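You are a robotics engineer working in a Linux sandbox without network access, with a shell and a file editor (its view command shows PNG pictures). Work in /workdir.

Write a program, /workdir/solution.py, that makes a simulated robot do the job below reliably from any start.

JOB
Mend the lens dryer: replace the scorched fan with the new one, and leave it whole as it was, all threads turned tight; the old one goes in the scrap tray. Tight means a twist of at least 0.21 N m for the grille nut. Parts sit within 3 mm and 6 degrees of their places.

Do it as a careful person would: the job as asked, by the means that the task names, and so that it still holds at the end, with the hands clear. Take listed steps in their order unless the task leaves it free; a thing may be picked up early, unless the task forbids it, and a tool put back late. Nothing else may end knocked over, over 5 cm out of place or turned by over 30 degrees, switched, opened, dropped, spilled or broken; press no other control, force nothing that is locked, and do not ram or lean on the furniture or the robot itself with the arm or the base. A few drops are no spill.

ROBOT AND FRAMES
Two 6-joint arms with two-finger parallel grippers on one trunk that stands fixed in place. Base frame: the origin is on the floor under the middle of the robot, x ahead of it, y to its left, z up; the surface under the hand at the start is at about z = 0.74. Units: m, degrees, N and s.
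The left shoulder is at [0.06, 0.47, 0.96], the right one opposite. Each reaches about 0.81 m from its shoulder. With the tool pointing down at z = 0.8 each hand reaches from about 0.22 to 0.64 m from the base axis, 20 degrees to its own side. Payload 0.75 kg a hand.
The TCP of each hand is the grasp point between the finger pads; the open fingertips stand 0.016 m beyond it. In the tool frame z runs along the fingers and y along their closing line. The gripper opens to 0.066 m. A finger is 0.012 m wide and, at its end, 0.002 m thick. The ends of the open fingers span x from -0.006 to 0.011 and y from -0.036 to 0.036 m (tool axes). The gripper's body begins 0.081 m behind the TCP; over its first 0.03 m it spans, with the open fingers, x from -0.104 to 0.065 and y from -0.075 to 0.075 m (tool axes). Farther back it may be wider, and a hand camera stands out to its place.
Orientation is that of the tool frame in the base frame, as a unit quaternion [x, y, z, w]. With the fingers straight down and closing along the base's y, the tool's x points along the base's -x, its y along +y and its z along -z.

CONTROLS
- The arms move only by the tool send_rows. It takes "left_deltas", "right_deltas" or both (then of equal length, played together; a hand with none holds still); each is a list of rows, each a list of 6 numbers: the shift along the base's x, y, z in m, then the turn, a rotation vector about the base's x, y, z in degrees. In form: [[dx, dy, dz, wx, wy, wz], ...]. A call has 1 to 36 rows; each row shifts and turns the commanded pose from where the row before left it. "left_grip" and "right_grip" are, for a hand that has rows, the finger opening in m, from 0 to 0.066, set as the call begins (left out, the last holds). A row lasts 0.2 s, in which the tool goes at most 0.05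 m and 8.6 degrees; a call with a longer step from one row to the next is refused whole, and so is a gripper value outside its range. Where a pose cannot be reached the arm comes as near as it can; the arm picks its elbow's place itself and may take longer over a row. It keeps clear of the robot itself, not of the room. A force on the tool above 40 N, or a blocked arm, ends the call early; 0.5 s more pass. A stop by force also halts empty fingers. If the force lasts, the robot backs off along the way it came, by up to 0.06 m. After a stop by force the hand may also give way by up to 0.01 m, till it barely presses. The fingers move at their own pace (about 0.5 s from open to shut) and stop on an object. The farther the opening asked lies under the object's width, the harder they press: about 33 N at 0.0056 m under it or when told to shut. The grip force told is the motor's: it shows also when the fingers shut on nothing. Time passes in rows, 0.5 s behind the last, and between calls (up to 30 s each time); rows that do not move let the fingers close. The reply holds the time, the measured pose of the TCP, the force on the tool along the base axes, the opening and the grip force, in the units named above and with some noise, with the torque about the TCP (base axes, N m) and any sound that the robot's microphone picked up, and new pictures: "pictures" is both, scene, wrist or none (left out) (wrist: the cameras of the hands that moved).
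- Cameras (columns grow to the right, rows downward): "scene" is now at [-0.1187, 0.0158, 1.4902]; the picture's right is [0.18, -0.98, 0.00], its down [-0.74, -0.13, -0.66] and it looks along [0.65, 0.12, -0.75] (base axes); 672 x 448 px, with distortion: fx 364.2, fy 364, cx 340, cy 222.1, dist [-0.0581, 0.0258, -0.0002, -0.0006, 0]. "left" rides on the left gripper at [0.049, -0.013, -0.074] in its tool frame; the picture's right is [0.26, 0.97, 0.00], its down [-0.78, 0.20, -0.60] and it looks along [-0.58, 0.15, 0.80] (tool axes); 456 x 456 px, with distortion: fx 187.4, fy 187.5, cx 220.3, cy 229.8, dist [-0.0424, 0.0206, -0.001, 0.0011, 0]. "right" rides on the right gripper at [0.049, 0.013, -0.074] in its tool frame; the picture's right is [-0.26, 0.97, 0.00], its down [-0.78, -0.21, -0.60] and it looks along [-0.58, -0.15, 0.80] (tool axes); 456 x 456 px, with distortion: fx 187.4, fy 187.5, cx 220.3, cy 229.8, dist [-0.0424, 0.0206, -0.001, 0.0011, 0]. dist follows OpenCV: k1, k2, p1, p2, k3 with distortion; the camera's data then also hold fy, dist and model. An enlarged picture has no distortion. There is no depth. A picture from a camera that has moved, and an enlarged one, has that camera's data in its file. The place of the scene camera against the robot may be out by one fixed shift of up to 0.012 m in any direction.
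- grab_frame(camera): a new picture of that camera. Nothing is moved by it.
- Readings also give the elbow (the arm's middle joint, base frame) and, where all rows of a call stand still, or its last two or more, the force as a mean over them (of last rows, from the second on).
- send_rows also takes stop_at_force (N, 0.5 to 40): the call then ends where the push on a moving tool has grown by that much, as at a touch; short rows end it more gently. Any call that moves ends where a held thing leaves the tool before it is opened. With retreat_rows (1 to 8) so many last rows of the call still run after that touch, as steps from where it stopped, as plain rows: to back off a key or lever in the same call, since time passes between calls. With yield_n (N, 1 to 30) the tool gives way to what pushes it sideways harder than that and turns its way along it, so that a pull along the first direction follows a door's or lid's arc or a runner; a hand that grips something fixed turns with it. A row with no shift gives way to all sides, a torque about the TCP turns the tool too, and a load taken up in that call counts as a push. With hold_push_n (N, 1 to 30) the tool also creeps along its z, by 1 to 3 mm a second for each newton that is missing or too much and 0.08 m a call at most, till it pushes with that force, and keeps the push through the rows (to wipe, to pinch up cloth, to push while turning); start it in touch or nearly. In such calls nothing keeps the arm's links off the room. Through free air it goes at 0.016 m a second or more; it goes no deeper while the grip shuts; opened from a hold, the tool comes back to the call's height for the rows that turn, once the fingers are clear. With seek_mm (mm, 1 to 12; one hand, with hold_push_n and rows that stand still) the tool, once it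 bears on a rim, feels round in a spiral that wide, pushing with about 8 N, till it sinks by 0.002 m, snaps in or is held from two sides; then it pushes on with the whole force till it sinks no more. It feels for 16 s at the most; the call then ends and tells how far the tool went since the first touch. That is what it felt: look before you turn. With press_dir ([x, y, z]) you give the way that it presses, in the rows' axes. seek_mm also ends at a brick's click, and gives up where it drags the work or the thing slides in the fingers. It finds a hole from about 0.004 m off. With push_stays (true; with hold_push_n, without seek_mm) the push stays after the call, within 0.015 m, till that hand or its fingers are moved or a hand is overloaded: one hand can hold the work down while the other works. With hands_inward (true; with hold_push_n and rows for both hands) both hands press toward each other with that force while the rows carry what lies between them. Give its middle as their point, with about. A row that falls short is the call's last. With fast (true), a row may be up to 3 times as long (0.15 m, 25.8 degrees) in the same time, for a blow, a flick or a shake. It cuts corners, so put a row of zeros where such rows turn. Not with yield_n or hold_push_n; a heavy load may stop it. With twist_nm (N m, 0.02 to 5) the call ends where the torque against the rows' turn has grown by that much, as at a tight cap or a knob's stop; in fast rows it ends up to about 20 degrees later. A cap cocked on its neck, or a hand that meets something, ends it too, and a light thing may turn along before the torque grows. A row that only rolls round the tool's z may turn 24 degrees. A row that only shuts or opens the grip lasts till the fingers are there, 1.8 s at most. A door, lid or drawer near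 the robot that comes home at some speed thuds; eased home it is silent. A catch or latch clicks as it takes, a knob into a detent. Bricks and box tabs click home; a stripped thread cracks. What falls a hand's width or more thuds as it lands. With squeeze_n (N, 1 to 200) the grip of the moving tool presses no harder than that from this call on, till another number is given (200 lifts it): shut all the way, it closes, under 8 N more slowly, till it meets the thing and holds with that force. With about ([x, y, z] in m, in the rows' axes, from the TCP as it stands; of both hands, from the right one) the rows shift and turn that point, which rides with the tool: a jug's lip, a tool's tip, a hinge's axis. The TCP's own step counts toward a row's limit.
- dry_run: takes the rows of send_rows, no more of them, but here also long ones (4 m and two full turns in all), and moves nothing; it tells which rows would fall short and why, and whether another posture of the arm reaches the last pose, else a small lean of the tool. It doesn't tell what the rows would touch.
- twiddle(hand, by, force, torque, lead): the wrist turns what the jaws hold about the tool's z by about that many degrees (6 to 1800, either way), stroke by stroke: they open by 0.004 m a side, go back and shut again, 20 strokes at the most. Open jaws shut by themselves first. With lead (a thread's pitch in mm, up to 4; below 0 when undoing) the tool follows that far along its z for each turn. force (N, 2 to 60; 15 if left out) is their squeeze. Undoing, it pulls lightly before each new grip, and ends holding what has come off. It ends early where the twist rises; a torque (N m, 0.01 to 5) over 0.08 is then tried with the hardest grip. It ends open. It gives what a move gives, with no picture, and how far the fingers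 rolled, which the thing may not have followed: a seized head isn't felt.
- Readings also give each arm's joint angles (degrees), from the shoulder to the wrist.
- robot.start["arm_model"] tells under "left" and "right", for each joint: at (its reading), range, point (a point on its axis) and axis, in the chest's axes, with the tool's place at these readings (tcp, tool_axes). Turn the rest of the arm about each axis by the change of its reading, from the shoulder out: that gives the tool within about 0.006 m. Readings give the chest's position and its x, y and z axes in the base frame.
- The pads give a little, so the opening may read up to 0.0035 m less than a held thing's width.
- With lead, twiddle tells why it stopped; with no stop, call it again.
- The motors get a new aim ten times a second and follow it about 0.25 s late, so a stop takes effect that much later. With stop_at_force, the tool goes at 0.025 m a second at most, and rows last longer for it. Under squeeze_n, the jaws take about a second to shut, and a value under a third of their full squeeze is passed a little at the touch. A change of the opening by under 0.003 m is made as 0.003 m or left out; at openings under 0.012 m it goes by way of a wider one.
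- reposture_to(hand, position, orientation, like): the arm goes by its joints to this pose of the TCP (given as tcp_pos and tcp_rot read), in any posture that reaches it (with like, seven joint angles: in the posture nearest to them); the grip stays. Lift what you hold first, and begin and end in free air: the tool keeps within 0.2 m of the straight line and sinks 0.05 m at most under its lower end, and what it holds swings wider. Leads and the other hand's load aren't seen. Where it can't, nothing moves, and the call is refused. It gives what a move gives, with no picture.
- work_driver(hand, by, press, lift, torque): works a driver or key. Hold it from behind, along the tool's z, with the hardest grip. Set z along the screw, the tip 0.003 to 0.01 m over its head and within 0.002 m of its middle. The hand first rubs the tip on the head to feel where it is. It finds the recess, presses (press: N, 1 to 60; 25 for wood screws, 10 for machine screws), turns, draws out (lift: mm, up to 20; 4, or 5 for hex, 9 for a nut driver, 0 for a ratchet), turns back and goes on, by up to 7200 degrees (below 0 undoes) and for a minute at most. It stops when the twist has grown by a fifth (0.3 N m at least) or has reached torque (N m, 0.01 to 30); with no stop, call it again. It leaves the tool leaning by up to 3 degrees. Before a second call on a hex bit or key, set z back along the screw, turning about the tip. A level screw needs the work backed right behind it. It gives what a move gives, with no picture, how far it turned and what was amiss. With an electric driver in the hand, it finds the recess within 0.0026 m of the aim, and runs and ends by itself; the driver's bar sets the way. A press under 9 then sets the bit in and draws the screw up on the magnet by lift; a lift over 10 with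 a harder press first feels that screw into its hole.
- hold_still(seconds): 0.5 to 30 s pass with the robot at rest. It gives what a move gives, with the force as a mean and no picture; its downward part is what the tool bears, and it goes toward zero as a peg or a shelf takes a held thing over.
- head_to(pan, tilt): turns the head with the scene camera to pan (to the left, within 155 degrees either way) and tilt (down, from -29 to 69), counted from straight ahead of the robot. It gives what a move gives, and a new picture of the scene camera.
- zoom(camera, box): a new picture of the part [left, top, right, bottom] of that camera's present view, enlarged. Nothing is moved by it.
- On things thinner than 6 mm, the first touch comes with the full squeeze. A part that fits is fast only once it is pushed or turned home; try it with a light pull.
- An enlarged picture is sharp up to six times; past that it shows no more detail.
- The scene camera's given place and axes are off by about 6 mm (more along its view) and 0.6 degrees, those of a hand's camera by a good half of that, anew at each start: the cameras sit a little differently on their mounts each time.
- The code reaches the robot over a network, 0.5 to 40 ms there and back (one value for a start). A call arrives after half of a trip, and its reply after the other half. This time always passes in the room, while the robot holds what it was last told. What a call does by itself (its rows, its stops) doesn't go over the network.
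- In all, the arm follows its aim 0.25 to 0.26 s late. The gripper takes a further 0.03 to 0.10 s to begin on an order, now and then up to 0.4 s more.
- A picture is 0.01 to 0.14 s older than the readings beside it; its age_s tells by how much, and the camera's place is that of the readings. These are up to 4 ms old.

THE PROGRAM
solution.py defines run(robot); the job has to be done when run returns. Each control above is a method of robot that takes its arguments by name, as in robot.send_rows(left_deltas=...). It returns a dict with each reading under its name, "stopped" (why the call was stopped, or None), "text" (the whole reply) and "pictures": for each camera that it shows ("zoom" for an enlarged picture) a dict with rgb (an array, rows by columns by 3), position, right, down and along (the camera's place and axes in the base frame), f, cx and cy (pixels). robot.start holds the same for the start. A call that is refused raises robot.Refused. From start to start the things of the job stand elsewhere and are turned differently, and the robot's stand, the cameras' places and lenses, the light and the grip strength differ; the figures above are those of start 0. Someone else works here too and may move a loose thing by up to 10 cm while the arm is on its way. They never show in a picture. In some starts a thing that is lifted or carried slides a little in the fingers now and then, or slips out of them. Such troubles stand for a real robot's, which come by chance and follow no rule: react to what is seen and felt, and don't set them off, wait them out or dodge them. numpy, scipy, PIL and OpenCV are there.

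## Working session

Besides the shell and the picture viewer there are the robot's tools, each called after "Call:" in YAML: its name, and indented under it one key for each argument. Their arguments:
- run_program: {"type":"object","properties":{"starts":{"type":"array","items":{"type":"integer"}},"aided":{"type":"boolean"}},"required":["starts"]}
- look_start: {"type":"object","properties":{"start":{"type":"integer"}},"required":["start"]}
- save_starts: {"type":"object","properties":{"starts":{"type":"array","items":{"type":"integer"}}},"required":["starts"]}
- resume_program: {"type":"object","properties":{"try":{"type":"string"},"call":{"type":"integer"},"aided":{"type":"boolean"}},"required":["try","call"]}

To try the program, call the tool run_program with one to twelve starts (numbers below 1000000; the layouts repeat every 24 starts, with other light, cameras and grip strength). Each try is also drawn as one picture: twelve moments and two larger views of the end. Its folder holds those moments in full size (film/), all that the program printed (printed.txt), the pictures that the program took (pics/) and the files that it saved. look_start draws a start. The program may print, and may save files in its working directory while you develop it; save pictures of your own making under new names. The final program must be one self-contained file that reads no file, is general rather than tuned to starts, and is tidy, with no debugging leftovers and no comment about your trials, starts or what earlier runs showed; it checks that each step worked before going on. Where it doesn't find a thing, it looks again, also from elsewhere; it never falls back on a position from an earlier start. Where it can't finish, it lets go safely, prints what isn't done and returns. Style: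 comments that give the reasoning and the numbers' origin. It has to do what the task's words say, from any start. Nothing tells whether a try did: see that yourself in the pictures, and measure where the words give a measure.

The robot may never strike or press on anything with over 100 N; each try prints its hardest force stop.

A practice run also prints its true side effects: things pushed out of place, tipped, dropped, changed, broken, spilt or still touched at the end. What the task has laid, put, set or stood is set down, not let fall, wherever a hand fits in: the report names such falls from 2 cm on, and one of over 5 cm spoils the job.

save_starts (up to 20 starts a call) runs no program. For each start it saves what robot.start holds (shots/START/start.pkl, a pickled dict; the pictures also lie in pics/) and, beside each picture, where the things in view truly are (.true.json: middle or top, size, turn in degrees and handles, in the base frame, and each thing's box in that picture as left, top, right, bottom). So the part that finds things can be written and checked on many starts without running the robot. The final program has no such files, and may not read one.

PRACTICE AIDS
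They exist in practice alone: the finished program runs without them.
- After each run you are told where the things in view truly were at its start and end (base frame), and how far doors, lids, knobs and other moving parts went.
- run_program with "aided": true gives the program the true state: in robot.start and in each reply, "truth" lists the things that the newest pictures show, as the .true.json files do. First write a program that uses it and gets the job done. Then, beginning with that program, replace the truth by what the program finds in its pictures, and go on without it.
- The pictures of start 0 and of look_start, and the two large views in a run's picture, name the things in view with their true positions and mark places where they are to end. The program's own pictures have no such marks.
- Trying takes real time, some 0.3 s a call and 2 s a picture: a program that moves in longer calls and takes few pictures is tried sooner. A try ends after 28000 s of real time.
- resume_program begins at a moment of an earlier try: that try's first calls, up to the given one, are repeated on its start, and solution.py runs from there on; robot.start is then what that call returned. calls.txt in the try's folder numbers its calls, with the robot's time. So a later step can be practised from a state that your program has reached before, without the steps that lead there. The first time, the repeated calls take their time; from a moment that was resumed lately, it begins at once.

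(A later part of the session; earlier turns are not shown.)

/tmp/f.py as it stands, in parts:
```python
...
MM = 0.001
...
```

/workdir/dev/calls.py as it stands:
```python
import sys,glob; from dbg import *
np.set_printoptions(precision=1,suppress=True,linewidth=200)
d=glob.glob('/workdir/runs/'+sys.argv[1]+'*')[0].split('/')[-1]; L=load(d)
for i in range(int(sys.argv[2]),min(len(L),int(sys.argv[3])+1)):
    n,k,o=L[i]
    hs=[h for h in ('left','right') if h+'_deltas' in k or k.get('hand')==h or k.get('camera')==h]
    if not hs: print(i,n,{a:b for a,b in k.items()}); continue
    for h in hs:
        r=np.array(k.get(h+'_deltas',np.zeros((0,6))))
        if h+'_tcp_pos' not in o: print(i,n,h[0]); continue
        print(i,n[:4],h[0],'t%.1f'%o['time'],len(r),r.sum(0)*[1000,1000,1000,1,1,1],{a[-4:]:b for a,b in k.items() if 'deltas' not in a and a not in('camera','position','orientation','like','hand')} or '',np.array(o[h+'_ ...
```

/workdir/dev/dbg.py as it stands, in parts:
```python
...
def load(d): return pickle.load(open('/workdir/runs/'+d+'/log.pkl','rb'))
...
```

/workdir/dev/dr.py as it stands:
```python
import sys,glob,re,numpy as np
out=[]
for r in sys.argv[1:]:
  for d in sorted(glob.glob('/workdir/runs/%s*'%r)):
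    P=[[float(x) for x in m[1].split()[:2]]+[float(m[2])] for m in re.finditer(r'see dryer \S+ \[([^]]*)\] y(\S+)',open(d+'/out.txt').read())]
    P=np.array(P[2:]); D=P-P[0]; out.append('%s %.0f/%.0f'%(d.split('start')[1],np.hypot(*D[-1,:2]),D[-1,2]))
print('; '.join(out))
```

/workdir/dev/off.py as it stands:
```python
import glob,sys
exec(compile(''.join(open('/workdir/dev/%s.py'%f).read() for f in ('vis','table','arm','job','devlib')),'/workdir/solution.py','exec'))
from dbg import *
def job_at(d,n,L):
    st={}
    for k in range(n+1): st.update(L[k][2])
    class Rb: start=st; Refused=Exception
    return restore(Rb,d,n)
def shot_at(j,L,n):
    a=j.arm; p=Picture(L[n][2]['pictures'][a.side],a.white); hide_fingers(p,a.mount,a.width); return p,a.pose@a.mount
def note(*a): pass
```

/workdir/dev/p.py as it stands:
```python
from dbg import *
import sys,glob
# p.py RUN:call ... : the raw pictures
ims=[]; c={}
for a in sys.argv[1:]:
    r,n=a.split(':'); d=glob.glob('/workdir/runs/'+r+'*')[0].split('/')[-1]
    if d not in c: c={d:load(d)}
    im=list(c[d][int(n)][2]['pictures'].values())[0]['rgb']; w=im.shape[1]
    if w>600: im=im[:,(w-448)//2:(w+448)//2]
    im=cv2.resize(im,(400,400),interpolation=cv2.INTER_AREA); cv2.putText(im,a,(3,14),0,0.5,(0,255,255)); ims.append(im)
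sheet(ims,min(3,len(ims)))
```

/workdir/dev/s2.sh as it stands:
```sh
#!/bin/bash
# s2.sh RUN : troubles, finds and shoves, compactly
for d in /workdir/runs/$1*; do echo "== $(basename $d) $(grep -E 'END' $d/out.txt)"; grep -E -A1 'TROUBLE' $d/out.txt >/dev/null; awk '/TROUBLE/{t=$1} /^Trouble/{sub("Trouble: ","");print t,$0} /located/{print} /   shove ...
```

Call:
run_program:
  starts: [178,179,180,184,185,189,190,191,192,193,194,195]

```text
start 178: the program ran to its end; ended at 933 s after 676 calls; force stops 0; side effects: none; picture: runs/051_start178/film.png
truly, at the start (base frame, m): dryer base middle [0.4, 0.002, 0.795], turned -82.0 degrees; new fan middle [0.44, -0.212, 0.752], turned 48.0 degrees; fan shroud middle [0.4, 0.002, 0.794], turned -82.0 degrees; heater plate middle [0.4, 0.002, 0.815], turned -82.0 degrees; top grille middle [0.4, 0.002, 0.83], turned -82.0 degrees; grille nut middle [0.392, 0.061, 0.845], turned -82.0 degrees; grille nut middle [0.408, -0.058, 0.845], turned -82.0 degrees; scrap top [0.447, 0.34, 0.744], turned -90.0 degrees; scrap tray middle [0.447, 0.34, 0.752], turned -90.0 degrees; leaflet middle [0.665, -0.003, 0.873], turned -104.0 degrees
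truly, at the end (base frame, m): dryer base middle [0.395, 0.005, 0.795], turned -81.0 degrees; fan shroud middle [0.395, 0.005, 0.794], turned -81.0 degrees; heater plate middle [0.395, 0.005, 0.815], turned -81.0 degrees; top grille middle [0.394, 0.006, 0.83], turned -81.0 degrees; grille nut middle [0.385, 0.065, 0.845], turned 93.0 degrees; grille nut middle [0.404, -0.054, 0.845], turned 149.0 degrees; scorched fan middle [0.444, 0.338, 0.756], turned -43.0 degrees; scrap top [0.447, 0.34, 0.744], turned -90.0 degrees; yellow show sunglasses left temple middle [0.32, -0.671, 0.767], turned to -0.0 degrees (shut 88.0, open 0.0); scrap tray middle [0.447, 0.34, 0.752], turned -90.0 degrees; show sunglasses middle [0.247, -0.74, 0.762], turned -90.0 degrees; small mirror middle [0.492, -0.74, 0.784], turned -90.0 degrees; sign holder middle [0.467, -0.74, 0.749], turned -90.0 degrees; yellow show sunglasses right temple middle [0.323, -0.809, 0.767], turned to 0.0 degrees (shut 88.0, open 0.0); teal show sunglasses left temple middle [0.27, -0.846, 0.766], turned to -0.0 degrees (shut 88.0, open 0.0)
truly, parts that move: yellow show sunglasses left temple turns from 88 (shut) to 0 (open) degrees: -0 at the start, -0 to -0 on the way, -0 at the end; yellow show sunglasses right temple turns from 88 (shut) to 0 (open) degrees: 0 at the start, 0 to 0 on the way, 0 at the end; teal show sunglasses left temple turns from 88 (shut) to 0 (open) degrees: -0 at the start, -0 to -0 on the way, -0 at the end

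start 179: the program ran to its end; ended at 966 s after 687 calls; force stops 0; side effects: none; picture: runs/051_start179/film.png
truly, at the start (base frame, m): dryer base middle [0.407, -0.012, 0.795], turned -120.0 degrees; new fan middle [0.316, -0.21, 0.752], turned 75.0 degrees; fan shroud middle [0.406, -0.012, 0.794], turned -120.0 degrees; heater plate middle [0.406, -0.012, 0.815], turned -120.0 degrees; top grille middle [0.406, -0.012, 0.83], turned -120.0 degrees; grille nut middle [0.437, 0.039, 0.845], turned -120.0 degrees; grille nut middle [0.376, -0.064, 0.845], turned -120.0 degrees; scrap top [0.447, 0.34, 0.744], turned -90.0 degrees; scrap tray middle [0.447, 0.34, 0.752], turned -90.0 degrees; leaflet middle [0.641, -0.036, 0.873], turned -97.0 degrees
truly, at the end (base frame, m): dryer base middle [0.407, -0.011, 0.795], turned -121.0 degrees; fan shroud middle [0.407, -0.011, 0.794], turned -121.0 degrees; heater plate middle [0.407, -0.011, 0.815], turned -121.0 degrees; top grille middle [0.406, -0.011, 0.83], turned -121.0 degrees; grille nut middle [0.438, 0.04, 0.845], turned 53.0 degrees; grille nut middle [0.376, -0.063, 0.845], turned 51.0 degrees; scorched fan middle [0.439, 0.343, 0.756], turned -42.0 degrees; scrap top [0.447, 0.34, 0.744], turned -90.0 degrees; yellow show sunglasses left temple middle [0.32, -0.671, 0.767], turned to -0.0 degrees (shut 88.0, open 0.0); scrap tray middle [0.447, 0.34, 0.752], turned -90.0 degrees; show sunglasses middle [0.247, -0.74, 0.762], turned -90.0 degrees; season sign middle [0.442, -0.74, 0.767], turned -90.0 degrees; sign holder middle [0.467, -0.74, 0.749], turned -90.0 degrees; yellow show sunglasses right temple middle [0.323, -0.809, 0.767], turned to 0.0 degrees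 (shut 88.0, open 0.0); teal show sunglasses left temple middle [0.27, -0.846, 0.766], turned to -0.0 degrees (shut 88.0, open 0.0)
truly, parts that move: yellow show sunglasses left temple turns from 88 (shut) to 0 (open) degrees: -0 at the start, -0 to -0 on the way, -0 at the end; yellow show sunglasses right temple turns from 88 (shut) to 0 (open) degrees: 0 at the start, 0 to 0 on the way, 0 at the end; teal show sunglasses left temple turns from 88 (shut) to 0 (open) degrees: -0 at the start, -0 to -0 on the way, -0 at the end

start 180: the program ran to its end; ended at 975 s after 695 calls; force stops 0; side effects: none; picture: runs/051_start180/film.png
truly, at the start (base frame, m): dryer base middle [0.383, 0.031, 0.795], turned -126.0 degrees; new fan middle [0.301, -0.157, 0.752], turned 135.0 degrees; fan shroud middle [0.383, 0.031, 0.794], turned -126.0 degrees; heater plate middle [0.383, 0.031, 0.815], turned -126.0 degrees; top grille middle [0.383, 0.031, 0.83], turned -126.0 degrees; grille nut middle [0.419, 0.079, 0.845], turned -126.0 degrees; grille nut middle [0.348, -0.018, 0.845], turned -126.0 degrees; scrap top [0.497, 0.34, 0.744], turned -90.0 degrees; scrap tray middle [0.497, 0.34, 0.752], turned -90.0 degrees; leaflet middle [0.695, 0.015, 0.873], turned -105.0 degrees
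truly, at the end (base frame, m): dryer base middle [0.379, 0.036, 0.795], turned -119.0 degrees; fan shroud middle [0.38, 0.037, 0.794], turned -119.0 degrees; heater plate middle [0.38, 0.037, 0.815], turned -119.0 degrees; top grille middle [0.38, 0.037, 0.83], turned -119.0 degrees; grille nut middle [0.408, 0.089, 0.845], turned 145.0 degrees; grille nut middle [0.35, -0.016, 0.845], turned 65.0 degrees; scorched fan middle [0.493, 0.341, 0.756], turned -44.0 degrees; scrap top [0.497, 0.34, 0.744], turned -90.0 degrees; yellow show sunglasses left temple middle [0.37, -0.671, 0.767], turned to -0.0 degrees (shut 88.0, open 0.0); scrap tray middle [0.497, 0.34, 0.752], turned -90.0 degrees; show sunglasses middle [0.297, -0.74, 0.762], turned -90.0 degrees; yellow show sunglasses right temple middle [0.373, -0.809, 0.767], turned to 0.0 degrees (shut 88.0, open 0.0); small mirror middle [0.542, -0.74, 0.784], turned -90.0 degrees
truly, parts that move: yellow show sunglasses left temple turns from 88 (shut) to 0 (open) degrees: -0 at the start, -0 to -0 on the way, -0 at the end; yellow show sunglasses right temple turns from 88 (shut) to 0 (open) degrees: 0 at the start, 0 to 0 on the way, 0 at the end; teal show sunglasses left temple turns from 88 (shut) to 0 (open) degrees: -0 at the start, -0 to -0 on the way, -0 at the end

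start 184: the program ran to its end; ended at 1163 s after 725 calls; force stops 0; side effects: none; picture: runs/051_start184/film.png
truly, at the start (base frame, m): dryer base middle [0.392, 0.02, 0.795], turned -31.0 degrees; new fan middle [0.449, -0.188, 0.752], turned -114.0 degrees; fan shroud middle [0.392, 0.019, 0.794], turned -31.0 degrees; heater plate middle [0.392, 0.019, 0.815], turned -31.0 degrees; top grille middle [0.392, 0.019, 0.83], turned -31.0 degrees; grille nut middle [0.341, 0.05, 0.845], turned -31.0 degrees; grille nut middle [0.444, -0.011, 0.845], turned -31.0 degrees; scrap top [0.497, 0.34, 0.744], turned -90.0 degrees; scrap tray middle [0.497, 0.34, 0.752], turned -90.0 degrees
truly, at the end (base frame, m): dryer base middle [0.386, 0.032, 0.795], turned -32.0 degrees; fan shroud middle [0.385, 0.032, 0.794], turned -32.0 degrees; heater plate middle [0.385, 0.032, 0.815], turned -32.0 degrees; top grille middle [0.385, 0.032, 0.83], turned -32.0 degrees; grille nut middle [0.335, 0.064, 0.845], turned -134.0 degrees; grille nut middle [0.437, 0.0, 0.845], turned -178.0 degrees; scorched fan middle [0.495, 0.342, 0.756], turned 2.0 degrees; scrap top [0.497, 0.34, 0.744], turned -90.0 degrees; yellow show sunglasses left temple middle [0.37, -0.671, 0.767], turned to -0.0 degrees (shut 88.0, open 0.0); scrap tray middle [0.497, 0.34, 0.752], turned -90.0 degrees; show sunglasses middle [0.297, -0.74, 0.762], turned -90.0 degrees; yellow show sunglasses right temple middle [0.373, -0.809, 0.767], turned to 0.0 degrees (shut 88.0, open 0.0); teal show sunglasses left temple middle [0.32, -0.846, 0.766], turned to -0.0 degrees (shut 88.0, open 0.0)
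truly, parts that move: yellow show sunglasses left temple turns from 88 (shut) to 0 (open) degrees: -0 at the start, -0 to -0 on the way, -0 at the end; yellow show sunglasses right temple turns from 88 (shut) to 0 (open) degrees: 0 at the start, 0 to 0 on the way, 0 at the end; teal show sunglasses left temple turns from 88 (shut) to 0 (open) degrees: -0 at the start, -0 to -0 on the way, -0 at the end

start 185: the program ran to its end; ended at 973 s after 668 calls; force stops 0; side effects: none; picture: runs/051_start185/film.png
truly, at the start (base frame, m): dryer base middle [0.364, 0.062, 0.795], turned -117.0 degrees; new fan middle [0.321, -0.242, 0.752], turned 171.0 degrees; fan shroud middle [0.364, 0.062, 0.794], turned -117.0 degrees; heater plate middle [0.364, 0.062, 0.815], turned -117.0 degrees; top grille middle [0.364, 0.062, 0.83], turned -117.0 degrees; grille nut middle [0.391, 0.115, 0.845], turned -117.0 degrees; grille nut middle [0.337, 0.008, 0.845], turned -117.0 degrees; scrap top [0.447, 0.34, 0.744], turned -90.0 degrees; scrap tray middle [0.447, 0.34, 0.752], turned -90.0 degrees; leaflet middle [0.65, -0.029, 0.873], turned -79.0 degrees
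truly, at the end (base frame, m): dryer base middle [0.354, 0.065, 0.795], turned -119.0 degrees; fan shroud middle [0.354, 0.066, 0.794], turned -119.0 degrees; heater plate middle [0.355, 0.066, 0.815], turned -119.0 degrees; top grille middle [0.354, 0.066, 0.83], turned -119.0 degrees; grille nut middle [0.384, 0.117, 0.845], turned -45.0 degrees; grille nut middle [0.325, 0.013, 0.845], turned 55.0 degrees; scorched fan middle [0.446, 0.341, 0.756], turned -44.0 degrees; scrap top [0.447, 0.34, 0.744], turned -90.0 degrees; yellow show sunglasses left temple middle [0.32, -0.671, 0.767], turned to -0.0 degrees (shut 88.0, open 0.0); scrap tray middle [0.447, 0.34, 0.752], turned -90.0 degrees; show sunglasses middle [0.247, -0.74, 0.762], turned -90.0 degrees; season sign middle [0.442, -0.74, 0.767], turned -90.0 degrees; sign holder middle [0.467, -0.74, 0.749], turned -90.0 degrees; yellow show sunglasses right temple middle [0.323, -0.809, 0.767], turned to 0.0 degrees (shut 88.0, open 0.0); teal show sunglasses left temple middle [0.27, -0.846, 0.766], turned to -0.0 degrees (shut 88.0, open 0.0)
truly, parts that move: yellow show sunglasses right temple turns from 88 (shut) to 0 (open) degrees: 0 at the start, 0 to 0 on the way, 0 at the end; teal show sunglasses left temple turns from 88 (shut) to 0 (open) degrees: -0 at the start, -0 to -0 on the way, -0 at the end; yellow show sunglasses left temple turns from 88 (shut) to 0 (open) degrees: -0 at the start, -0 to -0 on the way, -0 at the end

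start 189: the program ran to its end; ended at 944 s after 660 calls; force stops 0; side effects: none; picture: runs/051_start189/film.png
truly, at the start (base frame, m): dryer base middle [0.38, -0.003, 0.795], turned -63.0 degrees; new fan middle [0.44, -0.214, 0.752], turned 66.0 degrees; fan shroud middle [0.379, -0.003, 0.794], turned -63.0 degrees; heater plate middle [0.379, -0.003, 0.815], turned -63.0 degrees; top grille middle [0.379, -0.003, 0.83], turned -63.0 degrees; grille nut middle [0.352, 0.051, 0.845], turned -63.0 degrees; grille nut middle [0.407, -0.056, 0.845], turned -63.0 degrees; scrap top [0.547, 0.34, 0.744], turned -90.0 degrees; leaflet middle [0.672, -0.077, 0.873], turned -103.0 degrees
truly, at the end (base frame, m): dryer base middle [0.376, 0.003, 0.795], turned -63.0 degrees; fan shroud middle [0.377, 0.002, 0.794], turned -63.0 degrees; heater plate middle [0.377, 0.002, 0.815], turned -63.0 degrees; top grille middle [0.376, 0.003, 0.83], turned -63.0 degrees; grille nut middle [0.349, 0.056, 0.845], turned 119.0 degrees; grille nut middle [0.404, -0.051, 0.845], turned 80.0 degrees; scorched fan middle [0.545, 0.338, 0.756], turned -15.0 degrees; scrap top [0.547, 0.34, 0.744], turned -90.0 degrees; yellow show sunglasses left temple middle [0.42, -0.671, 0.767], turned to -0.0 degrees (shut 88.0, open 0.0); show sunglasses middle [0.347, -0.74, 0.762], turned -90.0 degrees; scrap tray middle [0.547, 0.34, 0.752], turned -90.0 degrees; yellow show sunglasses right temple middle [0.423, -0.809, 0.767], turned to 0.0 degrees (shut 88.0, open 0.0)
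truly, parts that move: yellow show sunglasses left temple turns from 88 (shut) to 0 (open) degrees: -0 at the start, -0 to -0 on the way, -0 at the end; yellow show sunglasses right temple turns from 88 (shut) to 0 (open) degrees: 0 at the start, 0 to 0 on the way, 0 at the end; teal show sunglasses left temple turns from 88 (shut) to 0 (open) degrees: -0 at the start, -0 to -0 on the way, -0 at the end

start 190: the program ran to its end; ended at 1084 s after 778 calls; force stops 0; side effects: none; picture: runs/051_start190/film.png
truly, at the start (base frame, m): dryer base middle [0.352, 0.048, 0.795], turned -30.0 degrees; new fan middle [0.401, -0.313, 0.752], turned 42.0 degrees; fan shroud middle [0.352, 0.048, 0.794], turned -30.0 degrees; heater plate middle [0.352, 0.048, 0.815], turned -30.0 degrees; top grille middle [0.352, 0.048, 0.83], turned -30.0 degrees; grille nut middle [0.3, 0.078, 0.845], turned -30.0 degrees; grille nut middle [0.404, 0.018, 0.845], turned -30.0 degrees; scrap top [0.447, 0.34, 0.744], turned -90.0 degrees; scrap tray middle [0.447, 0.34, 0.752], turned -90.0 degrees; leaflet middle [0.581, 0.022, 0.873], turned -85.0 degrees
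truly, at the end (base frame, m): dryer base middle [0.361, 0.084, 0.795], turned -14.0 degrees; fan shroud middle [0.36, 0.084, 0.794], turned -14.0 degrees; heater plate middle [0.361, 0.084, 0.815], turned -15.0 degrees; top grille middle [0.36, 0.084, 0.83], turned -15.0 degrees; grille nut middle [0.302, 0.099, 0.845], turned -141.0 degrees; grille nut middle [0.419, 0.069, 0.845], turned 125.0 degrees; scorched fan middle [0.446, 0.336, 0.756], turned 11.0 degrees; scrap top [0.447, 0.34, 0.744], turned -90.0 degrees; yellow show sunglasses left temple middle [0.32, -0.671, 0.767], turned to -0.0 degrees (shut 88.0, open 0.0); scrap tray middle [0.447, 0.34, 0.752], turned -90.0 degrees; show sunglasses middle [0.247, -0.74, 0.762], turned -90.0 degrees; season sign middle [0.442, -0.74, 0.767], turned -90.0 degrees; small mirror middle [0.492, -0.74, 0.784], turned -90.0 degrees; sign holder middle [0.467, -0.74, 0.749], turned -90.0 degrees; yellow show sunglasses right temple middle [0.323, -0.809, 0.767], turned to 0.0 degrees (shut 88.0, open 0.0); teal show sunglasses left temple middle [0.27, -0.846, 0.766], turned to -0.0 degrees (shut 88.0, open 0.0)
truly, parts that move: yellow show sunglasses left temple turns from 88 (shut) to 0 (open) degrees: -0 at the start, -0 to -0 on the way, -0 at the end; yellow show sunglasses right temple turns from 88 (shut) to 0 (open) degrees: 0 at the start, 0 to 0 on the way, 0 at the end; teal show sunglasses left temple turns from 88 (shut) to 0 (open) degrees: -0 at the start, -0 to -0 on the way, -0 at the end

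start 191: the program ran to its end; ended at 1198 s after 739 calls; force stops 0; side effects: none; picture: runs/051_start191/film.png
truly, at the start (base frame, m): dryer base middle [0.366, -0.024, 0.795], turned -70.0 degrees; new fan middle [0.5, -0.299, 0.752], turned -39.0 degrees; fan shroud middle [0.366, -0.024, 0.794], turned -70.0 degrees; heater plate middle [0.366, -0.024, 0.815], turned -70.0 degrees; top grille middle [0.366, -0.024, 0.83], turned -70.0 degrees; grille nut middle [0.345, 0.032, 0.845], turned -70.0 degrees; grille nut middle [0.387, -0.08, 0.845], turned -70.0 degrees; scrap top [0.547, 0.34, 0.744], turned -90.0 degrees; scrap tray middle [0.547, 0.34, 0.752], turned -90.0 degrees
truly, at the end (base frame, m): dryer base middle [0.367, -0.028, 0.795], turned -77.0 degrees; fan shroud middle [0.368, -0.028, 0.794], turned -77.0 degrees; heater plate middle [0.367, -0.029, 0.815], turned -77.0 degrees; top grille middle [0.367, -0.028, 0.83], turned -77.0 degrees; grille nut middle [0.354, 0.03, 0.845], turned 140.0 degrees; grille nut middle [0.381, -0.087, 0.845], turned -41.0 degrees; scorched fan middle [0.545, 0.34, 0.756], turned -35.0 degrees; scrap top [0.547, 0.34, 0.744], turned -90.0 degrees; yellow show sunglasses left temple middle [0.42, -0.671, 0.767], turned to -0.0 degrees (shut 88.0, open 0.0); show sunglasses middle [0.347, -0.74, 0.762], turned -90.0 degrees; scrap tray middle [0.547, 0.34, 0.752], turned -90.0 degrees; yellow show sunglasses right temple middle [0.423, -0.809, 0.767], turned to 0.0 degrees (shut 88.0, open 0.0); season sign middle [0.542, -0.74, 0.767], turned -90.0 degrees
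truly, parts that move: yellow show sunglasses left temple turns from 88 (shut) to 0 (open) degrees: -0 at the start, -0 to -0 on the way, -0 at the end; yellow show sunglasses right temple turns from 88 (shut) to 0 (open) degrees: 0 at the start, 0 to 0 on the way, 0 at the end; teal show sunglasses left temple turns from 88 (shut) to 0 (open) degrees: -0 at the start, -0 to -0 on the way, -0 at the end

start 192: the program ran to its end; ended at 955 s after 658 calls; force stops 0; side effects: none; picture: runs/051_start192/film.png
truly, at the start (base frame, m): dryer base middle [0.358, -0.028, 0.795], turned -138.0 degrees; new fan middle [0.529, 0.003, 0.752], turned -34.0 degrees; fan shroud middle [0.358, -0.028, 0.794], turned -138.0 degrees; heater plate middle [0.358, -0.028, 0.815], turned -138.0 degrees; top grille middle [0.358, -0.028, 0.83], turned -138.0 degrees; grille nut middle [0.403, 0.012, 0.845], turned -138.0 degrees; grille nut middle [0.313, -0.068, 0.845], turned -138.0 degrees; scrap top [0.547, 0.34, 0.744], turned -90.0 degrees; scrap tray middle [0.547, 0.34, 0.752], turned -90.0 degrees
truly, at the end (base frame, m): dryer base middle [0.355, -0.02, 0.795], turned -131.0 degrees; fan shroud middle [0.356, -0.02, 0.794], turned -131.0 degrees; heater plate middle [0.355, -0.021, 0.815], turned -131.0 degrees; top grille middle [0.356, -0.02, 0.83], turned -131.0 degrees; grille nut middle [0.395, 0.025, 0.845], turned 121.0 degrees; grille nut middle [0.316, -0.066, 0.845], turned 61.0 degrees; scorched fan middle [0.543, 0.341, 0.756], turned -43.0 degrees; scrap top [0.547, 0.34, 0.744], turned -90.0 degrees; yellow show sunglasses left temple middle [0.42, -0.671, 0.767], turned to -0.0 degrees (shut 88.0, open 0.0);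 show sunglasses middle [0.347, -0.74, 0.762], turned -90.0 degrees; scrap tray middle [0.547, 0.34, 0.752], turned -90.0 degrees; yellow show sunglasses right temple middle [0.423, -0.809, 0.767], turned to 0.0 degrees (shut 88.0, open 0.0); season sign middle [0.542, -0.74, 0.767], turned -90.0 degrees
truly, parts that move: yellow show sunglasses left temple turns from 88 (shut) to 0 (open) degrees: -0 at the start, -0 to -0 on the way, -0 at the end; yellow show sunglasses right temple turns from 88 (shut) to 0 (open) degrees: 0 at the start, 0 to 0 on the way, 0 at the end; teal show sunglasses left temple turns from 88 (shut) to 0 (open) degrees: -0 at the start, -0 to -0 on the way, -0 at the end

start 193: the program ran to its end; ended at 950 s after 664 calls; force stops 0; side effects: none; picture: runs/051_start193/film.png
truly, at the start (base frame, m): dryer base middle [0.383, -0.014, 0.795], turned -78.0 degrees; new fan middle [0.449, -0.264, 0.752], turned 122.0 degrees; fan shroud middle [0.383, -0.014, 0.794], turned -78.0 degrees; heater plate middle [0.383, -0.014, 0.815], turned -78.0 degrees; top grille middle [0.383, -0.014, 0.83], turned -78.0 degrees; grille nut middle [0.371, 0.045, 0.845], turned -78.0 degrees; grille nut middle [0.396, -0.073, 0.845], turned -78.0 degrees; scrap top [0.497, 0.34, 0.744], turned -90.0 degrees; scrap tray middle [0.497, 0.34, 0.752], turned -90.0 degrees; leaflet middle [0.712, 0.03, 0.873], turned -86.0 degrees
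truly, at the end (base frame, m): dryer base middle [0.385, -0.007, 0.795], turned -73.0 degrees; fan shroud middle [0.385, -0.007, 0.794], turned -74.0 degrees; heater plate middle [0.386, -0.007, 0.815], turned -73.0 degrees; top grille middle [0.386, -0.007, 0.83], turned -73.0 degrees; grille nut middle [0.368, 0.05, 0.845], turned -158.0 degrees; grille nut middle [0.403, -0.065, 0.845], turned -165.0 degrees; scorched fan middle [0.493, 0.341, 0.756], turned -31.0 degrees; scrap top [0.497, 0.34, 0.744], turned -90.0 degrees; yellow show sunglasses left temple middle [0.37, -0.671, 0.767], turned to -0.0 degrees (shut 88.0, open 0.0); scrap tray middle [0.497, 0.34, 0.752], turned -90.0 degrees; show sunglasses middle [0.297, -0.74, 0.762], turned -90.0 degrees; small mirror middle [0.542, -0.74, 0.784], turned -90.0 degrees; yellow show sunglasses right temple middle [0.373, -0.809, 0.767], turned to 0.0 degrees (shut 88.0, open 0.0); teal show sunglasses left temple middle [0.32, -0.846, 0.766], turned to -0.0 degrees (shut 88.0, open 0.0)
truly, parts that move: yellow show sunglasses left temple turns from 88 (shut) to 0 (open) degrees: -0 at the start, -0 to -0 on the way, -0 at the end; yellow show sunglasses right temple turns from 88 (shut) to 0 (open) degrees: 0 at the start, 0 to 0 on the way, 0 at the end; teal show sunglasses left temple turns from 88 (shut) to 0 (open) degrees: -0 at the start, -0 to -0 on the way, -0 at the end

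start 194: the program ran to its end; ended at 973 s after 687 calls; force stops 0; side effects: none; picture: runs/051_start194/film.png
truly, at the start (base frame, m): dryer base middle [0.339, 0.017, 0.795], turned -118.0 degrees; new fan middle [0.37, -0.16, 0.752], turned 104.0 degrees; fan shroud middle [0.339, 0.017, 0.794], turned -118.0 degrees; heater plate middle [0.339, 0.017, 0.815], turned -118.0 degrees; top grille middle [0.339, 0.017, 0.83], turned -118.0 degrees; grille nut middle [0.367, 0.07, 0.845], turned -118.0 degrees; grille nut middle [0.311, -0.037, 0.845], turned -118.0 degrees; scrap top [0.497, 0.34, 0.744], turned -90.0 degrees; scrap tray middle [0.497, 0.34, 0.752], turned -90.0 degrees
truly, at the end (base frame, m): dryer base middle [0.333, 0.019, 0.795], turned -112.0 degrees; fan shroud middle [0.333, 0.019, 0.794], turned -112.0 degrees; heater plate middle [0.333, 0.02, 0.815], turned -112.0 degrees; top grille middle [0.333, 0.019, 0.83], turned -112.0 degrees; grille nut middle [0.355, 0.075, 0.845], turned 16.0 degrees; grille nut middle [0.31, -0.036, 0.845], turned 78.0 degrees; scorched fan middle [0.495, 0.342, 0.756], turned -43.0 degrees; scrap top [0.497, 0.34, 0.744], turned -90.0 degrees; yellow show sunglasses left temple middle [0.37, -0.671, 0.767], turned to -0.0 degrees (shut 88.0, open 0.0); scrap tray middle [0.497, 0.34, 0.752], turned -90.0 degrees; show sunglasses middle [0.297, -0.74, 0.762], turned -90.0 degrees; season sign middle [0.492, -0.74, 0.767], turned -90.0 degrees; yellow show sunglasses right temple middle [0.373, -0.809, 0.767], turned to 0.0 degrees (shut 88.0, open 0.0); sign holder middle [0.517, -0.74, 0.749], turned -90.0 degrees; teal show sunglasses left temple middle [0.32, -0.846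, 0.766], turned to -0.0 degrees (shut 88.0, open 0.0)
truly, parts that move: yellow show sunglasses left temple turns from 88 (shut) to 0 (open) degrees: -0 at the start, -0 to -0 on the way, -0 at the end; yellow show sunglasses right temple turns from 88 (shut) to 0 (open) degrees: 0 at the start, 0 to 0 on the way, 0 at the end; teal show sunglasses left temple turns from 88 (shut) to 0 (open) degrees: -0 at the start, -0 to -0 on the way, -0 at the end

start 195: the program ran to its end; ended at 1012 s after 706 calls; force stops 0; side effects: none; picture: runs/051_start195/film.png
truly, at the start (base frame, m): dryer base middle [0.422, -0.058, 0.795], turned -60.0 degrees; new fan middle [0.311, -0.232, 0.752], turned 2.0 degrees; fan shroud middle [0.422, -0.058, 0.794], turned -60.0 degrees; heater plate middle [0.422, -0.058, 0.815], turned -60.0 degrees; top grille middle [0.422, -0.058, 0.83], turned -60.0 degrees; grille nut middle [0.392, -0.006, 0.845], turned -60.0 degrees; grille nut middle [0.453, -0.11, 0.845], turned -60.0 degrees; scrap top [0.547, 0.34, 0.744], turned -90.0 degrees; scrap tray middle [0.547, 0.34, 0.752], turned -90.0 degrees; leaflet middle [0.764, -0.044, 0.873], turned -99.0 degrees
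truly, at the end (base frame, m): dryer base middle [0.412, -0.058, 0.795], turned -62.0 degrees; fan shroud middle [0.412, -0.058, 0.794], turned -62.0 degrees; heater plate middle [0.412, -0.058, 0.815], turned -62.0 degrees; top grille middle [0.412, -0.059, 0.83], turned -62.0 degrees; grille nut middle [0.383, -0.005, 0.845], turned 126.0 degrees; grille nut middle [0.441, -0.111, 0.845], turned -112.0 degrees; scorched fan middle [0.547, 0.341, 0.756], turned -16.0 degrees; scrap top [0.547, 0.34, 0.744], turned -90.0 degrees; yellow show sunglasses left temple middle [0.42, -0.671, 0.767], turned to -0.0 degrees (shut 88.0, open 0.0); show sunglasses middle [0.347, -0.74, 0.762], turned -90.0 degrees; scrap tray middle [0.547, 0.34, 0.752], turned -90.0 degrees; yellow show sunglasses right temple middle [0.423, -0.809, 0.767], turned to 0.0 degrees (shut 88.0, open 0.0); season sign middle [0.542, -0.74, 0.767], turned -90.0 degrees; teal show sunglasses left temple middle [0.37, -0.846, 0.766], turned to -0.0 degrees (shut 88.0, open 0.0)
truly, parts that move: yellow show sunglasses left temple turns from 88 (shut) to 0 (open) degrees: -0 at the start, -0 to -0 on the way, -0 at the end; yellow show sunglasses right temple turns from 88 (shut) to 0 (open) degrees: 0 at the start, 0 to 0 on the way, 0 at the end; teal show sunglasses left temple turns from 88 (shut) to 0 (open) degrees: -0 at the start, -0 to -0 on the way, -0 at the end
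```

```bash
cd /workdir/dev; ./s2.sh 051 | cut -c1-110 | grep -v "^==" ; grep -h "mended" /workdir/runs/051*/out.txt | grep -o "0\.[0-9]*" | sort | sed -n '1p;$p'; python3 dr.py 045 047 049 051; awk '/STEP/{print last; print $0} /see dryer/{last=$0} END{print last}' /workdir/runs/051_start190/out.txt | sed -E 's/tilt.*//; s/see dryer [^ ]* //' | paste - - | cut -c1-110
```

```text
#359 heater plate is not where it was.
 #369 located heater plate [660 179 740] axis [-17 -7 98] True
#369 no hand gets at heater plate.
 shove [0 0 0] (False_, False_, float64(inf)) [602 178 755]
 #384 located heater plate [678 179 740] axis [-15 -6 98] True
#384 no hand gets at heater plate.
 shove [0 0 0] (False_, False_, float64(inf)) [621 178 755]
 #399 located heater plate [696 177 745] axis [ 1 0 100] False
#85 left  row 1 (left hand): held thing left tool; 
#105 left  row 7 (left hand): held thing left tool; 
#124 left  row 8 (left hand): held thing left tool; 
#180 right  row 1 (right hand): held thing left tool; 
 #190 located second grille nut [ 343 -202 754] axis [-16 98 2] True
 #215 located second grille nut [ 356 -255 749] axis [ -1 -0 100] False
#359 fan shroud is not where it was.
 #369 located fan shroud [432 378 751] axis [-2 -2 99] False
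#378 left  row 5 (left hand): held thing left tool; 
 #388 located fan shroud [433 376 751] axis [-2 -2 99] False
0.33
0.41
110 7/1; 125 4/-3; 129 9/-3; 130 5/0; 131 3/2; 132 9/4; 133 1/2; 134 8/-1; 135 21/-7; 136 16/-3; 137 5/0; 138 7/-2; 139 6/2; 140 25/-1; 150 8/-1; 151 8/8; 152 6/14; 153 4/-1; 154 6/-1; 155 9/4; 156 9/5; 157 6/-1; 158 17/-1; 159 8/4; 172 12/-0; 173 4/-0; 174 12/-9; 175 12/8; 176 11/16; 177 2/-2; 181 6/0; 182 13/-2; 183 13/2; 186 7/-2; 187 10/2; 188 4/-3; 178 6/1; 179 4/-0; 180 7/7; 184 14/-1; 185 9/-3; 189 6/0; 190 41/16; 191 4/-7; 192 10/7; 193 7/5; 194 7/5; 195 11/-2
   #8 [344.3  53.4   1.0] y-28.5 	#8 STEP unscrew second grille nut t0
   #77 [348.0  66.2   0.1] y-20.4 	#91 STEP locate second grille nut t162
   #93 [348.3  65.7  -0.5] y-20.7 	#93 STEP unscrew second grille nut t0
   #99 [348.2  66.1   0.4] y-20.8 	#111 STEP unscrew second grille nut t193
   #118 [349.4  66.2   0.3] y-19.6 	#130 STEP unscrew second grille nut t224
   #159 [357.3  74.6  -0.1] y-11.0 	#159 STEP put_down second grille nut t0
   #159 [357.3  74.6  -0.1] y-11.0 	#170 STEP unscrew first grille nut t0
   #246 [357.4  78.3  -0.1] y-12.0 	#246 STEP put_down first grille nut t0
   #246 [357.4  78.3  -0.1] y-12.0 	#256 STEP pick_up top grille t0
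   #271 [357.4  78.8  -0.5] y-12.1 	#271 STEP put_down top grille t0
   #271 [357.4  78.8  -0.5] y-12.1 	#282 STEP pick_up heater plate t0
   #297 [357.5  79.0  -0.2] y-12.5 	#297 STEP put_down heater plate t0
   #297 [357.5  79.0  -0.2] y-12.5 	#308 STEP pick_up fan shroud t0
   #330 [357.4  78.5  -0.5] y-12.2 	#330 STEP put_down fan shroud t0
   #330 [357.4  78.5  -0.5] y-12.2 	#340 STEP bring scorched fan t0
   #356 [356.3  77.4  -0.2] y-12.1 	#366 STEP bring new fan t0
   #401 [358.2  75.4  -0.1] y-12.2 	#401 STEP bring fan shroud t0
   #439 [356.9  79.2  -0.7] y-13.0 	#439 STEP bring heater plate t0
   #476 [356.9  78.9  -0.5] y-13.3 	#476 STEP bring top grille t0
   #513 [356.8  79.5  -0.5] y-13.4 	#513 STEP bring first grille nut t0
   #538 [356.7  79.2  -0.7] y-13.6 	#538 STEP screw_down first grille nut t0
   #606 [352.7  84.2  -0.2] y-16.8 	#606 STEP bring second grille nut t0
   #650 [351.7  82.3  -0.4] y-17.1 	#650 STEP screw_down second grille nut t0
   #715 [352.5  85.7  -0.5] y-14.0 	#715 STEP tighten second grille nut t0
   #725 [352.2  87.4   0.5] y-13.8 	#748 STEP tighten first grille nut t1054
   #758 [354.5  90.3  -0.1] y-13.5 	#775 STEP check dryer t1077
   #758 [354.5  90.3  -0.1] y-13.5 	
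```

```bash
cd /workdir/dev && awk '/^ *#7[0-9] /{f=1} f{print} /#13[0-9] /{exit}' /workdir/runs/051_start190/out.txt | grep -v "^find\|^Trouble" | sed -E 's/ +/ /g; s/the commanded pose.*//' | cut -c1-130; python3 calls.py 051_start190 100 106 | sed -E 's/ +/ /g' | cut -c1-170
```

```text
 #74 turned l [404.5 47.8 864.9] tilt [-1.2 1.7] az 110.3 F [ 2.5 -0.5 6.2] Tz -0.09 w 25.9
 #77 see dryer 0.75/463 [348.0 66.2 0.1] y-20.4 tilt [ 0.3 -0.1] 
 #83 gripped l [403.8 45.9 871.1] tilt [0.1 0.3] az -51.1 F [-0.6 2.2 -1.7] Tz -0.07 w 26.4
 #84 draw l [403.9 45.8 879.8] tilt [0.0 0.5] az -51.0 F [ 0.9 -1.1 -3.8] Tz -0.02 w 27.4
 #85 !! send_rows: stopped in row 1 (left hand): the held thing left the tool; 
#85 TROUBLE
#91 STEP locate second grille nut t162
 #93 see dryer 0.81/92 [348.3 65.7 -0.5] y-20.7 tilt [ 0.1 -0.0] 
 lift 1.18 cant 0.0 (0.91) [0.3 0.5] second grille nut
#93 STEP unscrew second grille nut t0
 #95 see dryer 0.77/459 [347.8 66.0 0.1] y-20.7 tilt [ 0.3 -0.0] 
 #97 see dryer 0.76/458 [347.5 65.7 0.0] y-20.7 tilt [ 0.4 -0.0] 
 #99 see dryer 0.73/456 [348.2 66.1 0.4] y-20.8 tilt [ 0.2 -0.1] 
 #105 !! send_rows: stopped in row 7 (left hand): the held thing left the tool; 
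#105 TROUBLE
#111 STEP unscrew second grille nut t193
 #114 see dryer 0.78/483 [349.4 65.6 -0.1] y-19.7 tilt [0.2 0.0] 
 #116 see dryer 0.75/461 [349.5 65.9 0.3] y-19.7 tilt [0.1 0.0] 
 #118 see dryer 0.77/469 [349.4 66.2 0.3] y-19.6 tilt [0.3 0.0] 
 #124 !! send_rows: stopped in row 8 (left hand): the held thing left the tool; 
#124 TROUBLE
#130 STEP unscrew second grille nut t224
100 send l t178.1 2 [ 0.2 -3. 13.1 -1.3 -0.8 0.3] [409.6 35.2 861.6] F [4.0, -4.4, -1.8] T [-0.06, -0.03, -0.05] w49.9 q6 -163.9 
101 send l t179.0 2 [-0.2 -1.6 3.7 -0.4 -0.2 -0.1] [409.6 33.7 863.3] F [7.6, -9.3, -2.2] T [0.1, -0.02, -0.08] w49.9 q6 -163.9 
102 send l t180.0 2 [ 1.4 0.4 0.8 0. -0.3 0. ] [410.6 34. 864.8] F [8.5, -11.5, -1.5] T [0.03, 0.11, -0.02] w49.9 q6 -163.8 
103 send l t180.7 1 [ 0.3 2.5 -8. 0.7 0.6 0.2] [409.8 35.3 864.6] F [-1.5, 1.5, 0.4] T [-0.08, -0.01, -0.04] w49.9 q6 -163.8 
104 send l t181.6 1 [0. 0. 0. 0. 0. 0.] {'grip': 0.0} [409.5 35. 864.6] F [3.0, -2.0, 0.0] T [0.05, 0.06, 0.02] w27.8 q6 -163.7 
105 send l t183.7 22 [ -0.1 0. 0.9 -21.4 9.2 323.2] [393.4 21.4 867.2] F [3.7, -3.5, 1.1] T [-0.01, 0.08, 0.11] w0.0 q6 -72.9 stopped in row 7 (left hand): the held thing
106 send l t184.4 1 [0. 0. 0. 0. 0. 0.] [393.3 21.4 867.2] F [0.2, -2.3, 0.0] T [-0.05, 0.05, 0.09] w0.0 q6 -73.1 
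```

```bash
cd /workdir/dev && for r in "69 77" "94 100" "119 126" "137 146"; do python3 calls.py 051_start190 $r | sed -E 's/ +/ /g; s/ T \[[^]]*\]//; s/ t[0-9.]+//; s/send l//' | cut -c1-130; done; python3 p.py 051_start190:99 051_start190:118 051_start190:110
```

```text
69 grab_frame l
70  2 [ 4.8 6.8 6.3 0. -0.6 0.3] [404.9 26.7 859. ] F [7.9, -11.2, -1.8] w49.9 q6 -163.9 
71  3 [ 0.7 -5.3 8.1 -1.1 -0.8 0.2] [406.6 25.2 863.8] F [2.6, -2.7, -3.9] w49.9 q6 -163.9 
72  1 [ -1.8 3.8 -13.2 1.3 1. 0.1] [406.3 26.1 862.1] F [1.8, -3.1, -0.7] w49.9 q6 -163.9 
73  1 [0. 0. 0. 0. 0. 0.] {'grip': 0.0} [406.3 26.5 862.1] F [0.5, 0.7, 0.6] w27.1 q6 -163.9 
74  22 [ -0.1 0. 0.9 -18.5 6. 323.4] [410.8 37. 863. ] F [2.5, -0.5, 6.2] w25.9 q6 159.4 
75  1 [0. 0. 0. 0. 0. 0.] {'grip': 0.05} [405.9 26.7 862.5] F [2.6, -3.6, 0.4] w49.9 q6 160.1 
76  17 [ 0. 0. 0. 18.5 -6. -323.4] [406.6 25.7 864.4] F [-0.5, -1.3, 0.2] w49.9 q6 -163.3 
77 grab_frame l
94  26 [ -0.6 -1.2 16.6 8.5 -5. -161.9] {'grip': 0.05} [408.7 35.6 891.1] F [2.7, -3.3, -2.5] w49.9 q6 -163.6 
95 grab_frame l
96  2 [ 1. -0.2 -11.1 0.4 0.1 -0. ] [410.6 33.7 890. ] F [3.8, -4.4, 1.5] w49.9 q6 -163.8 
97 grab_frame l
98  6 [ -2.8 1.3 -32.9 1.1 0.9 -0.2] [409.6 35.5 863.4] F [0.7, -0.5, 2.1] w49.9 q6 -163.9 
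99 grab_frame l
100  2 [ 0.2 -3. 13.1 -1.3 -0.8 0.3] [409.6 35.2 861.6] F [4.0, -4.4, -1.8] w49.9 q6 -163.9 
119  2 [ 3.1 -2. 5. -0.7 -0.3 0.3] [410.6 36.1 862.7] F [-0.8, 2.1, 1.4] w49.9 q6 -163.8 
120  2 [ 1.4 2.3 9.6 -0.5 -0.5 0.2] [410.3 36.5 860.2] F [6.5, -7.7, -1.4] w49.9 q6 -163.8 
121  2 [ 3. -1.9 7.1 -0.8 -0.6 0.1] [410.9 35.8 864.7] F [4.6, -5.9, -3.4] w49.9 q6 -163.8 
122  1 [ -4.7 0.6 -11.9 1.1 0.9 -0.3] [410.4 36.5 861.7] F [5.9, -6.9, -0.7] w49.9 q6 -163.5 
123  1 [0. 0. 0. 0. 0. 0.] {'grip': 0.0} [410.4 36.8 861.5] F [2.7, -2.6, 0.4] w27.8 q6 -163.5 
124  22 [ -0.1 0. 0.9 -18.6 8.3 323.4] [405.4 32.9 863.1] F [-1.0, -0.3, -0.9] w0.0 q6 -50.6 stopped in row 8 (left hand): the hel
125  1 [0. 0. 0. 0. 0. 0.] [405.6 32.5 863.1] F [0.6, -1.0, 0.4] w0.0 q6 -50.5 
126  1 [0. 0. 0. 0. 0. 0.] {'grip': 0.036000000000000004} [401.5 30.4 863. ] F [-4.4, 5.3, -1.3] w36.0 q6 -50.5 
137 grab_frame l
138  1 [ 3.5 -0.3 10. -0.9 -0.7 0.3] [420. 53.9 864. ] F [-0.8, 2.1, -1.1] w49.9 q6 -163.6 
139  1 [0. 0. 0. 0. 0. 0.] {'grip': 0.0} [420.3 54. 864. ] F [1.6, -1.2, -0.1] w25.9 q6 -163.6 
140  22 [ -0.1 0. 0.9 -20.4 9.6 323.2] [422.2 55.3 864.3] F [1.2, -1.7, 0.0] w25.9 q6 159.7 
141  1 [0. 0. 0. 0. 0. 0.] {'grip': 0.05} [422. 55.1 864.3] F [2.6, -1.2, -0.8] w49.9 q6 160.2 
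142  17 [ 0. 0. 0. 20.4 -9.6 -323.2] [422.6 54.2 865.1] F [1.0, -0.9, -1.5] w49.9 q6 -163.2 
143 grab_frame l
144  1 [-0.8 -1.1 -0. -0.3 0.2 -0.7] [421.5 54.9 865.7] F [-5.4, 5.9, -1.4] w49.9 q6 -163.9 
145  1 [ 0.2 -1.7 0.1 -0.5 -0.1 -0. ] [420.8 53.3 866.2] F [-4.4, 5.6, -1.5] w49.9 q6 -164.0 
146  1 [ 1.8 0.4 1.3 -0.2 -0.1 0.2] [422.6 51.2 866.1] F [3.0, -3.9, 1.8] w49.9 q6 -164.2 Traceback (most recent call last):
  File "/workdir/dev/p.py", line 8, in <module>
    im=list(c[d][int(n)][2]['pictures'].values())[0]['rgb']; w=im.shape[1]
       ~~~~~~~~~~~~~~~~~~~~~~~~~~~~~~~~~~~~~~~~~~^^^
IndexError: list index out of range
```

View /workdir/dev/m.png

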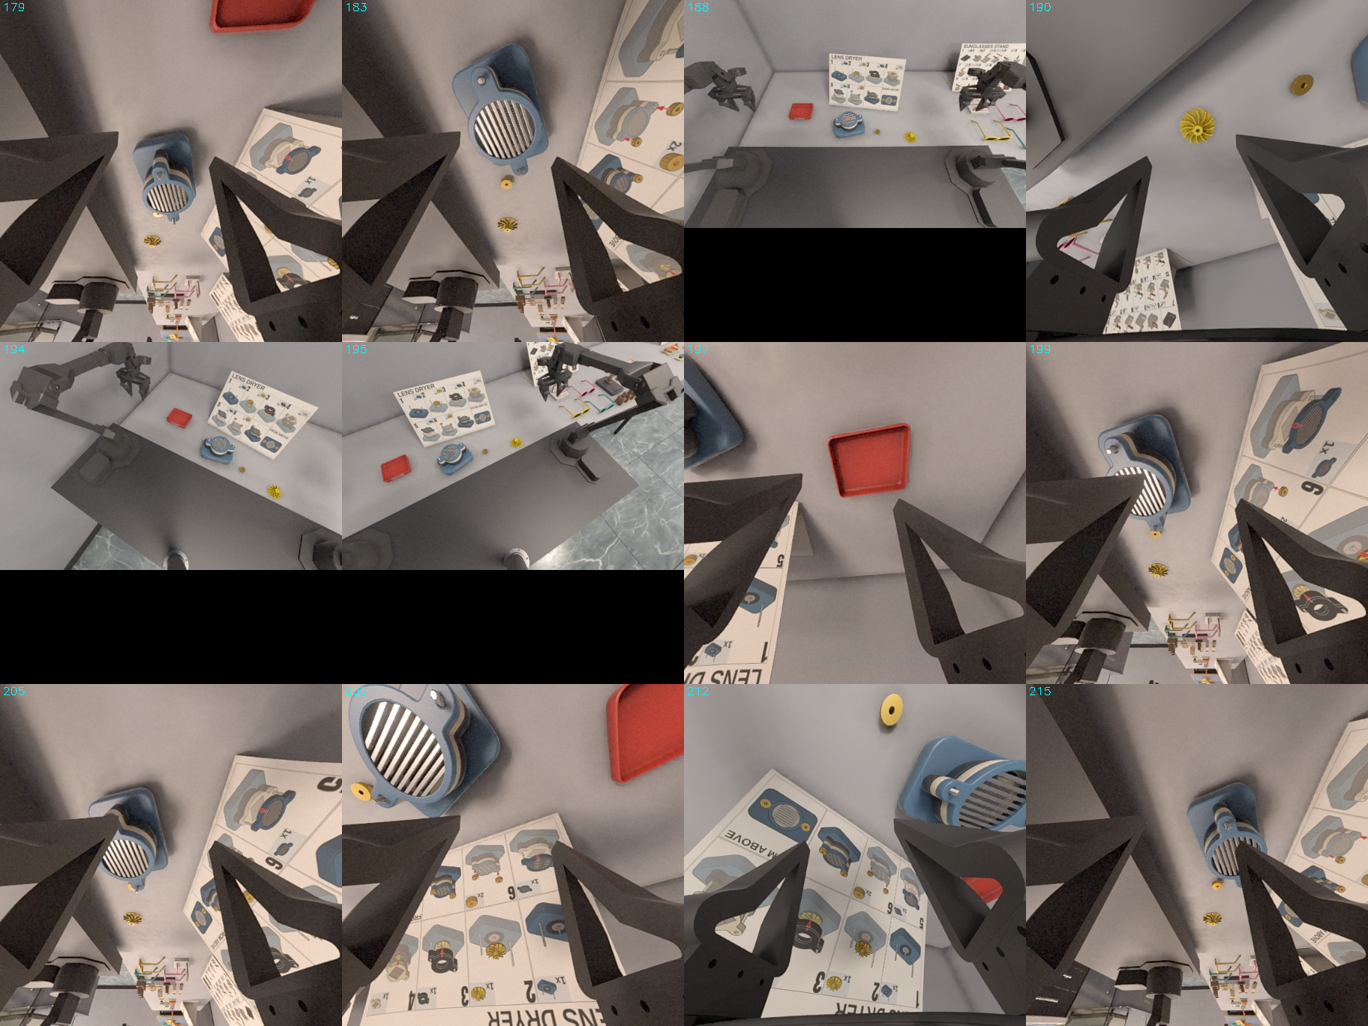

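```bash
cd /workdir/dev && f=$(ls /workdir/shots/*/pics/*scene*.true.json | head -1); python3 - "$f" <<'EOF'
import json,sys,glob
for f in sorted(glob.glob('/workdir/shots/*/pics/*scene*.true.json'))[:40]:
    J=json.load(open(f)); J=J if isinstance(J,list) else J.get('things',J)
    l=[t for t in J if t['name']=='leaflet']
    if l: print({k:v for k,v in l[0].items() if k!='box'}); break
EOF
python3 dr.py 040_start118 048_start166 049_start181 047_start157; cat > e48.py <<'EOF'
from off import *
# how far the hand is pushed aside by a stroke, and springs back on opening
for d in sys.argv[1:]:
    L=load(d); out=[]
    for n,c in enumerate(L[:260]):
        if c[0]!='send_rows': continue
        s='left' if 'left_deltas' in c[1] else 'right'; R=np.array(c[1][s+'_deltas'])
        if len(R)==22 and abs(R[:,5].sum())>300:
            a,b=(np.array(L[k][2][s+'_tcp_pos'][:2]) for k in (n-1,n)); out.append('%d,%d'%tuple((b-a)/MM))
    print(d,' '.join(out))
EOF
python3 e48.py 051_start190 040_start118 049_start176 051_start184 049_start181; ls /workdir/runs/051_start190/film | head -4
```

```text
{'name': 'leaflet', 'centre': [0.712, 0.03, 0.873], 'size': [0.42, 0.193, 0.265], 'yaw': -86.0, 'tilt': 0, 'foot_top_z': [0.74, 1.005]}
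166 13/2; 181 6/0; 157 6/-1
051_start190 3,6 0,1 0,0 2,3 1,4 4,7 4,10 -16,-13 -5,-3 1,1 0,0 0,1 1,2 1,0 0,0 1,0 0,-1 0,0
00_0s.png
01_48s.png
02_84s.png
03_139s.pngTraceback (most recent call last):
  File "/workdir/dev/e48.py", line 4, in <module>
    L=load(d); out=[]
  File "/workdir/dev/dbg.py", line 18, in load
    def load(d): return pickle.load(open('/workdir/runs/'+d+'/log.pkl','rb'))
                                    ~~~~^^^^^^^^^^^^^^^^^^^^^^^^^^^^^^^^^^^^
FileNotFoundError: [Errno 2] No such file or directory: '/workdir/runs/040_start118/log.pkl'
```

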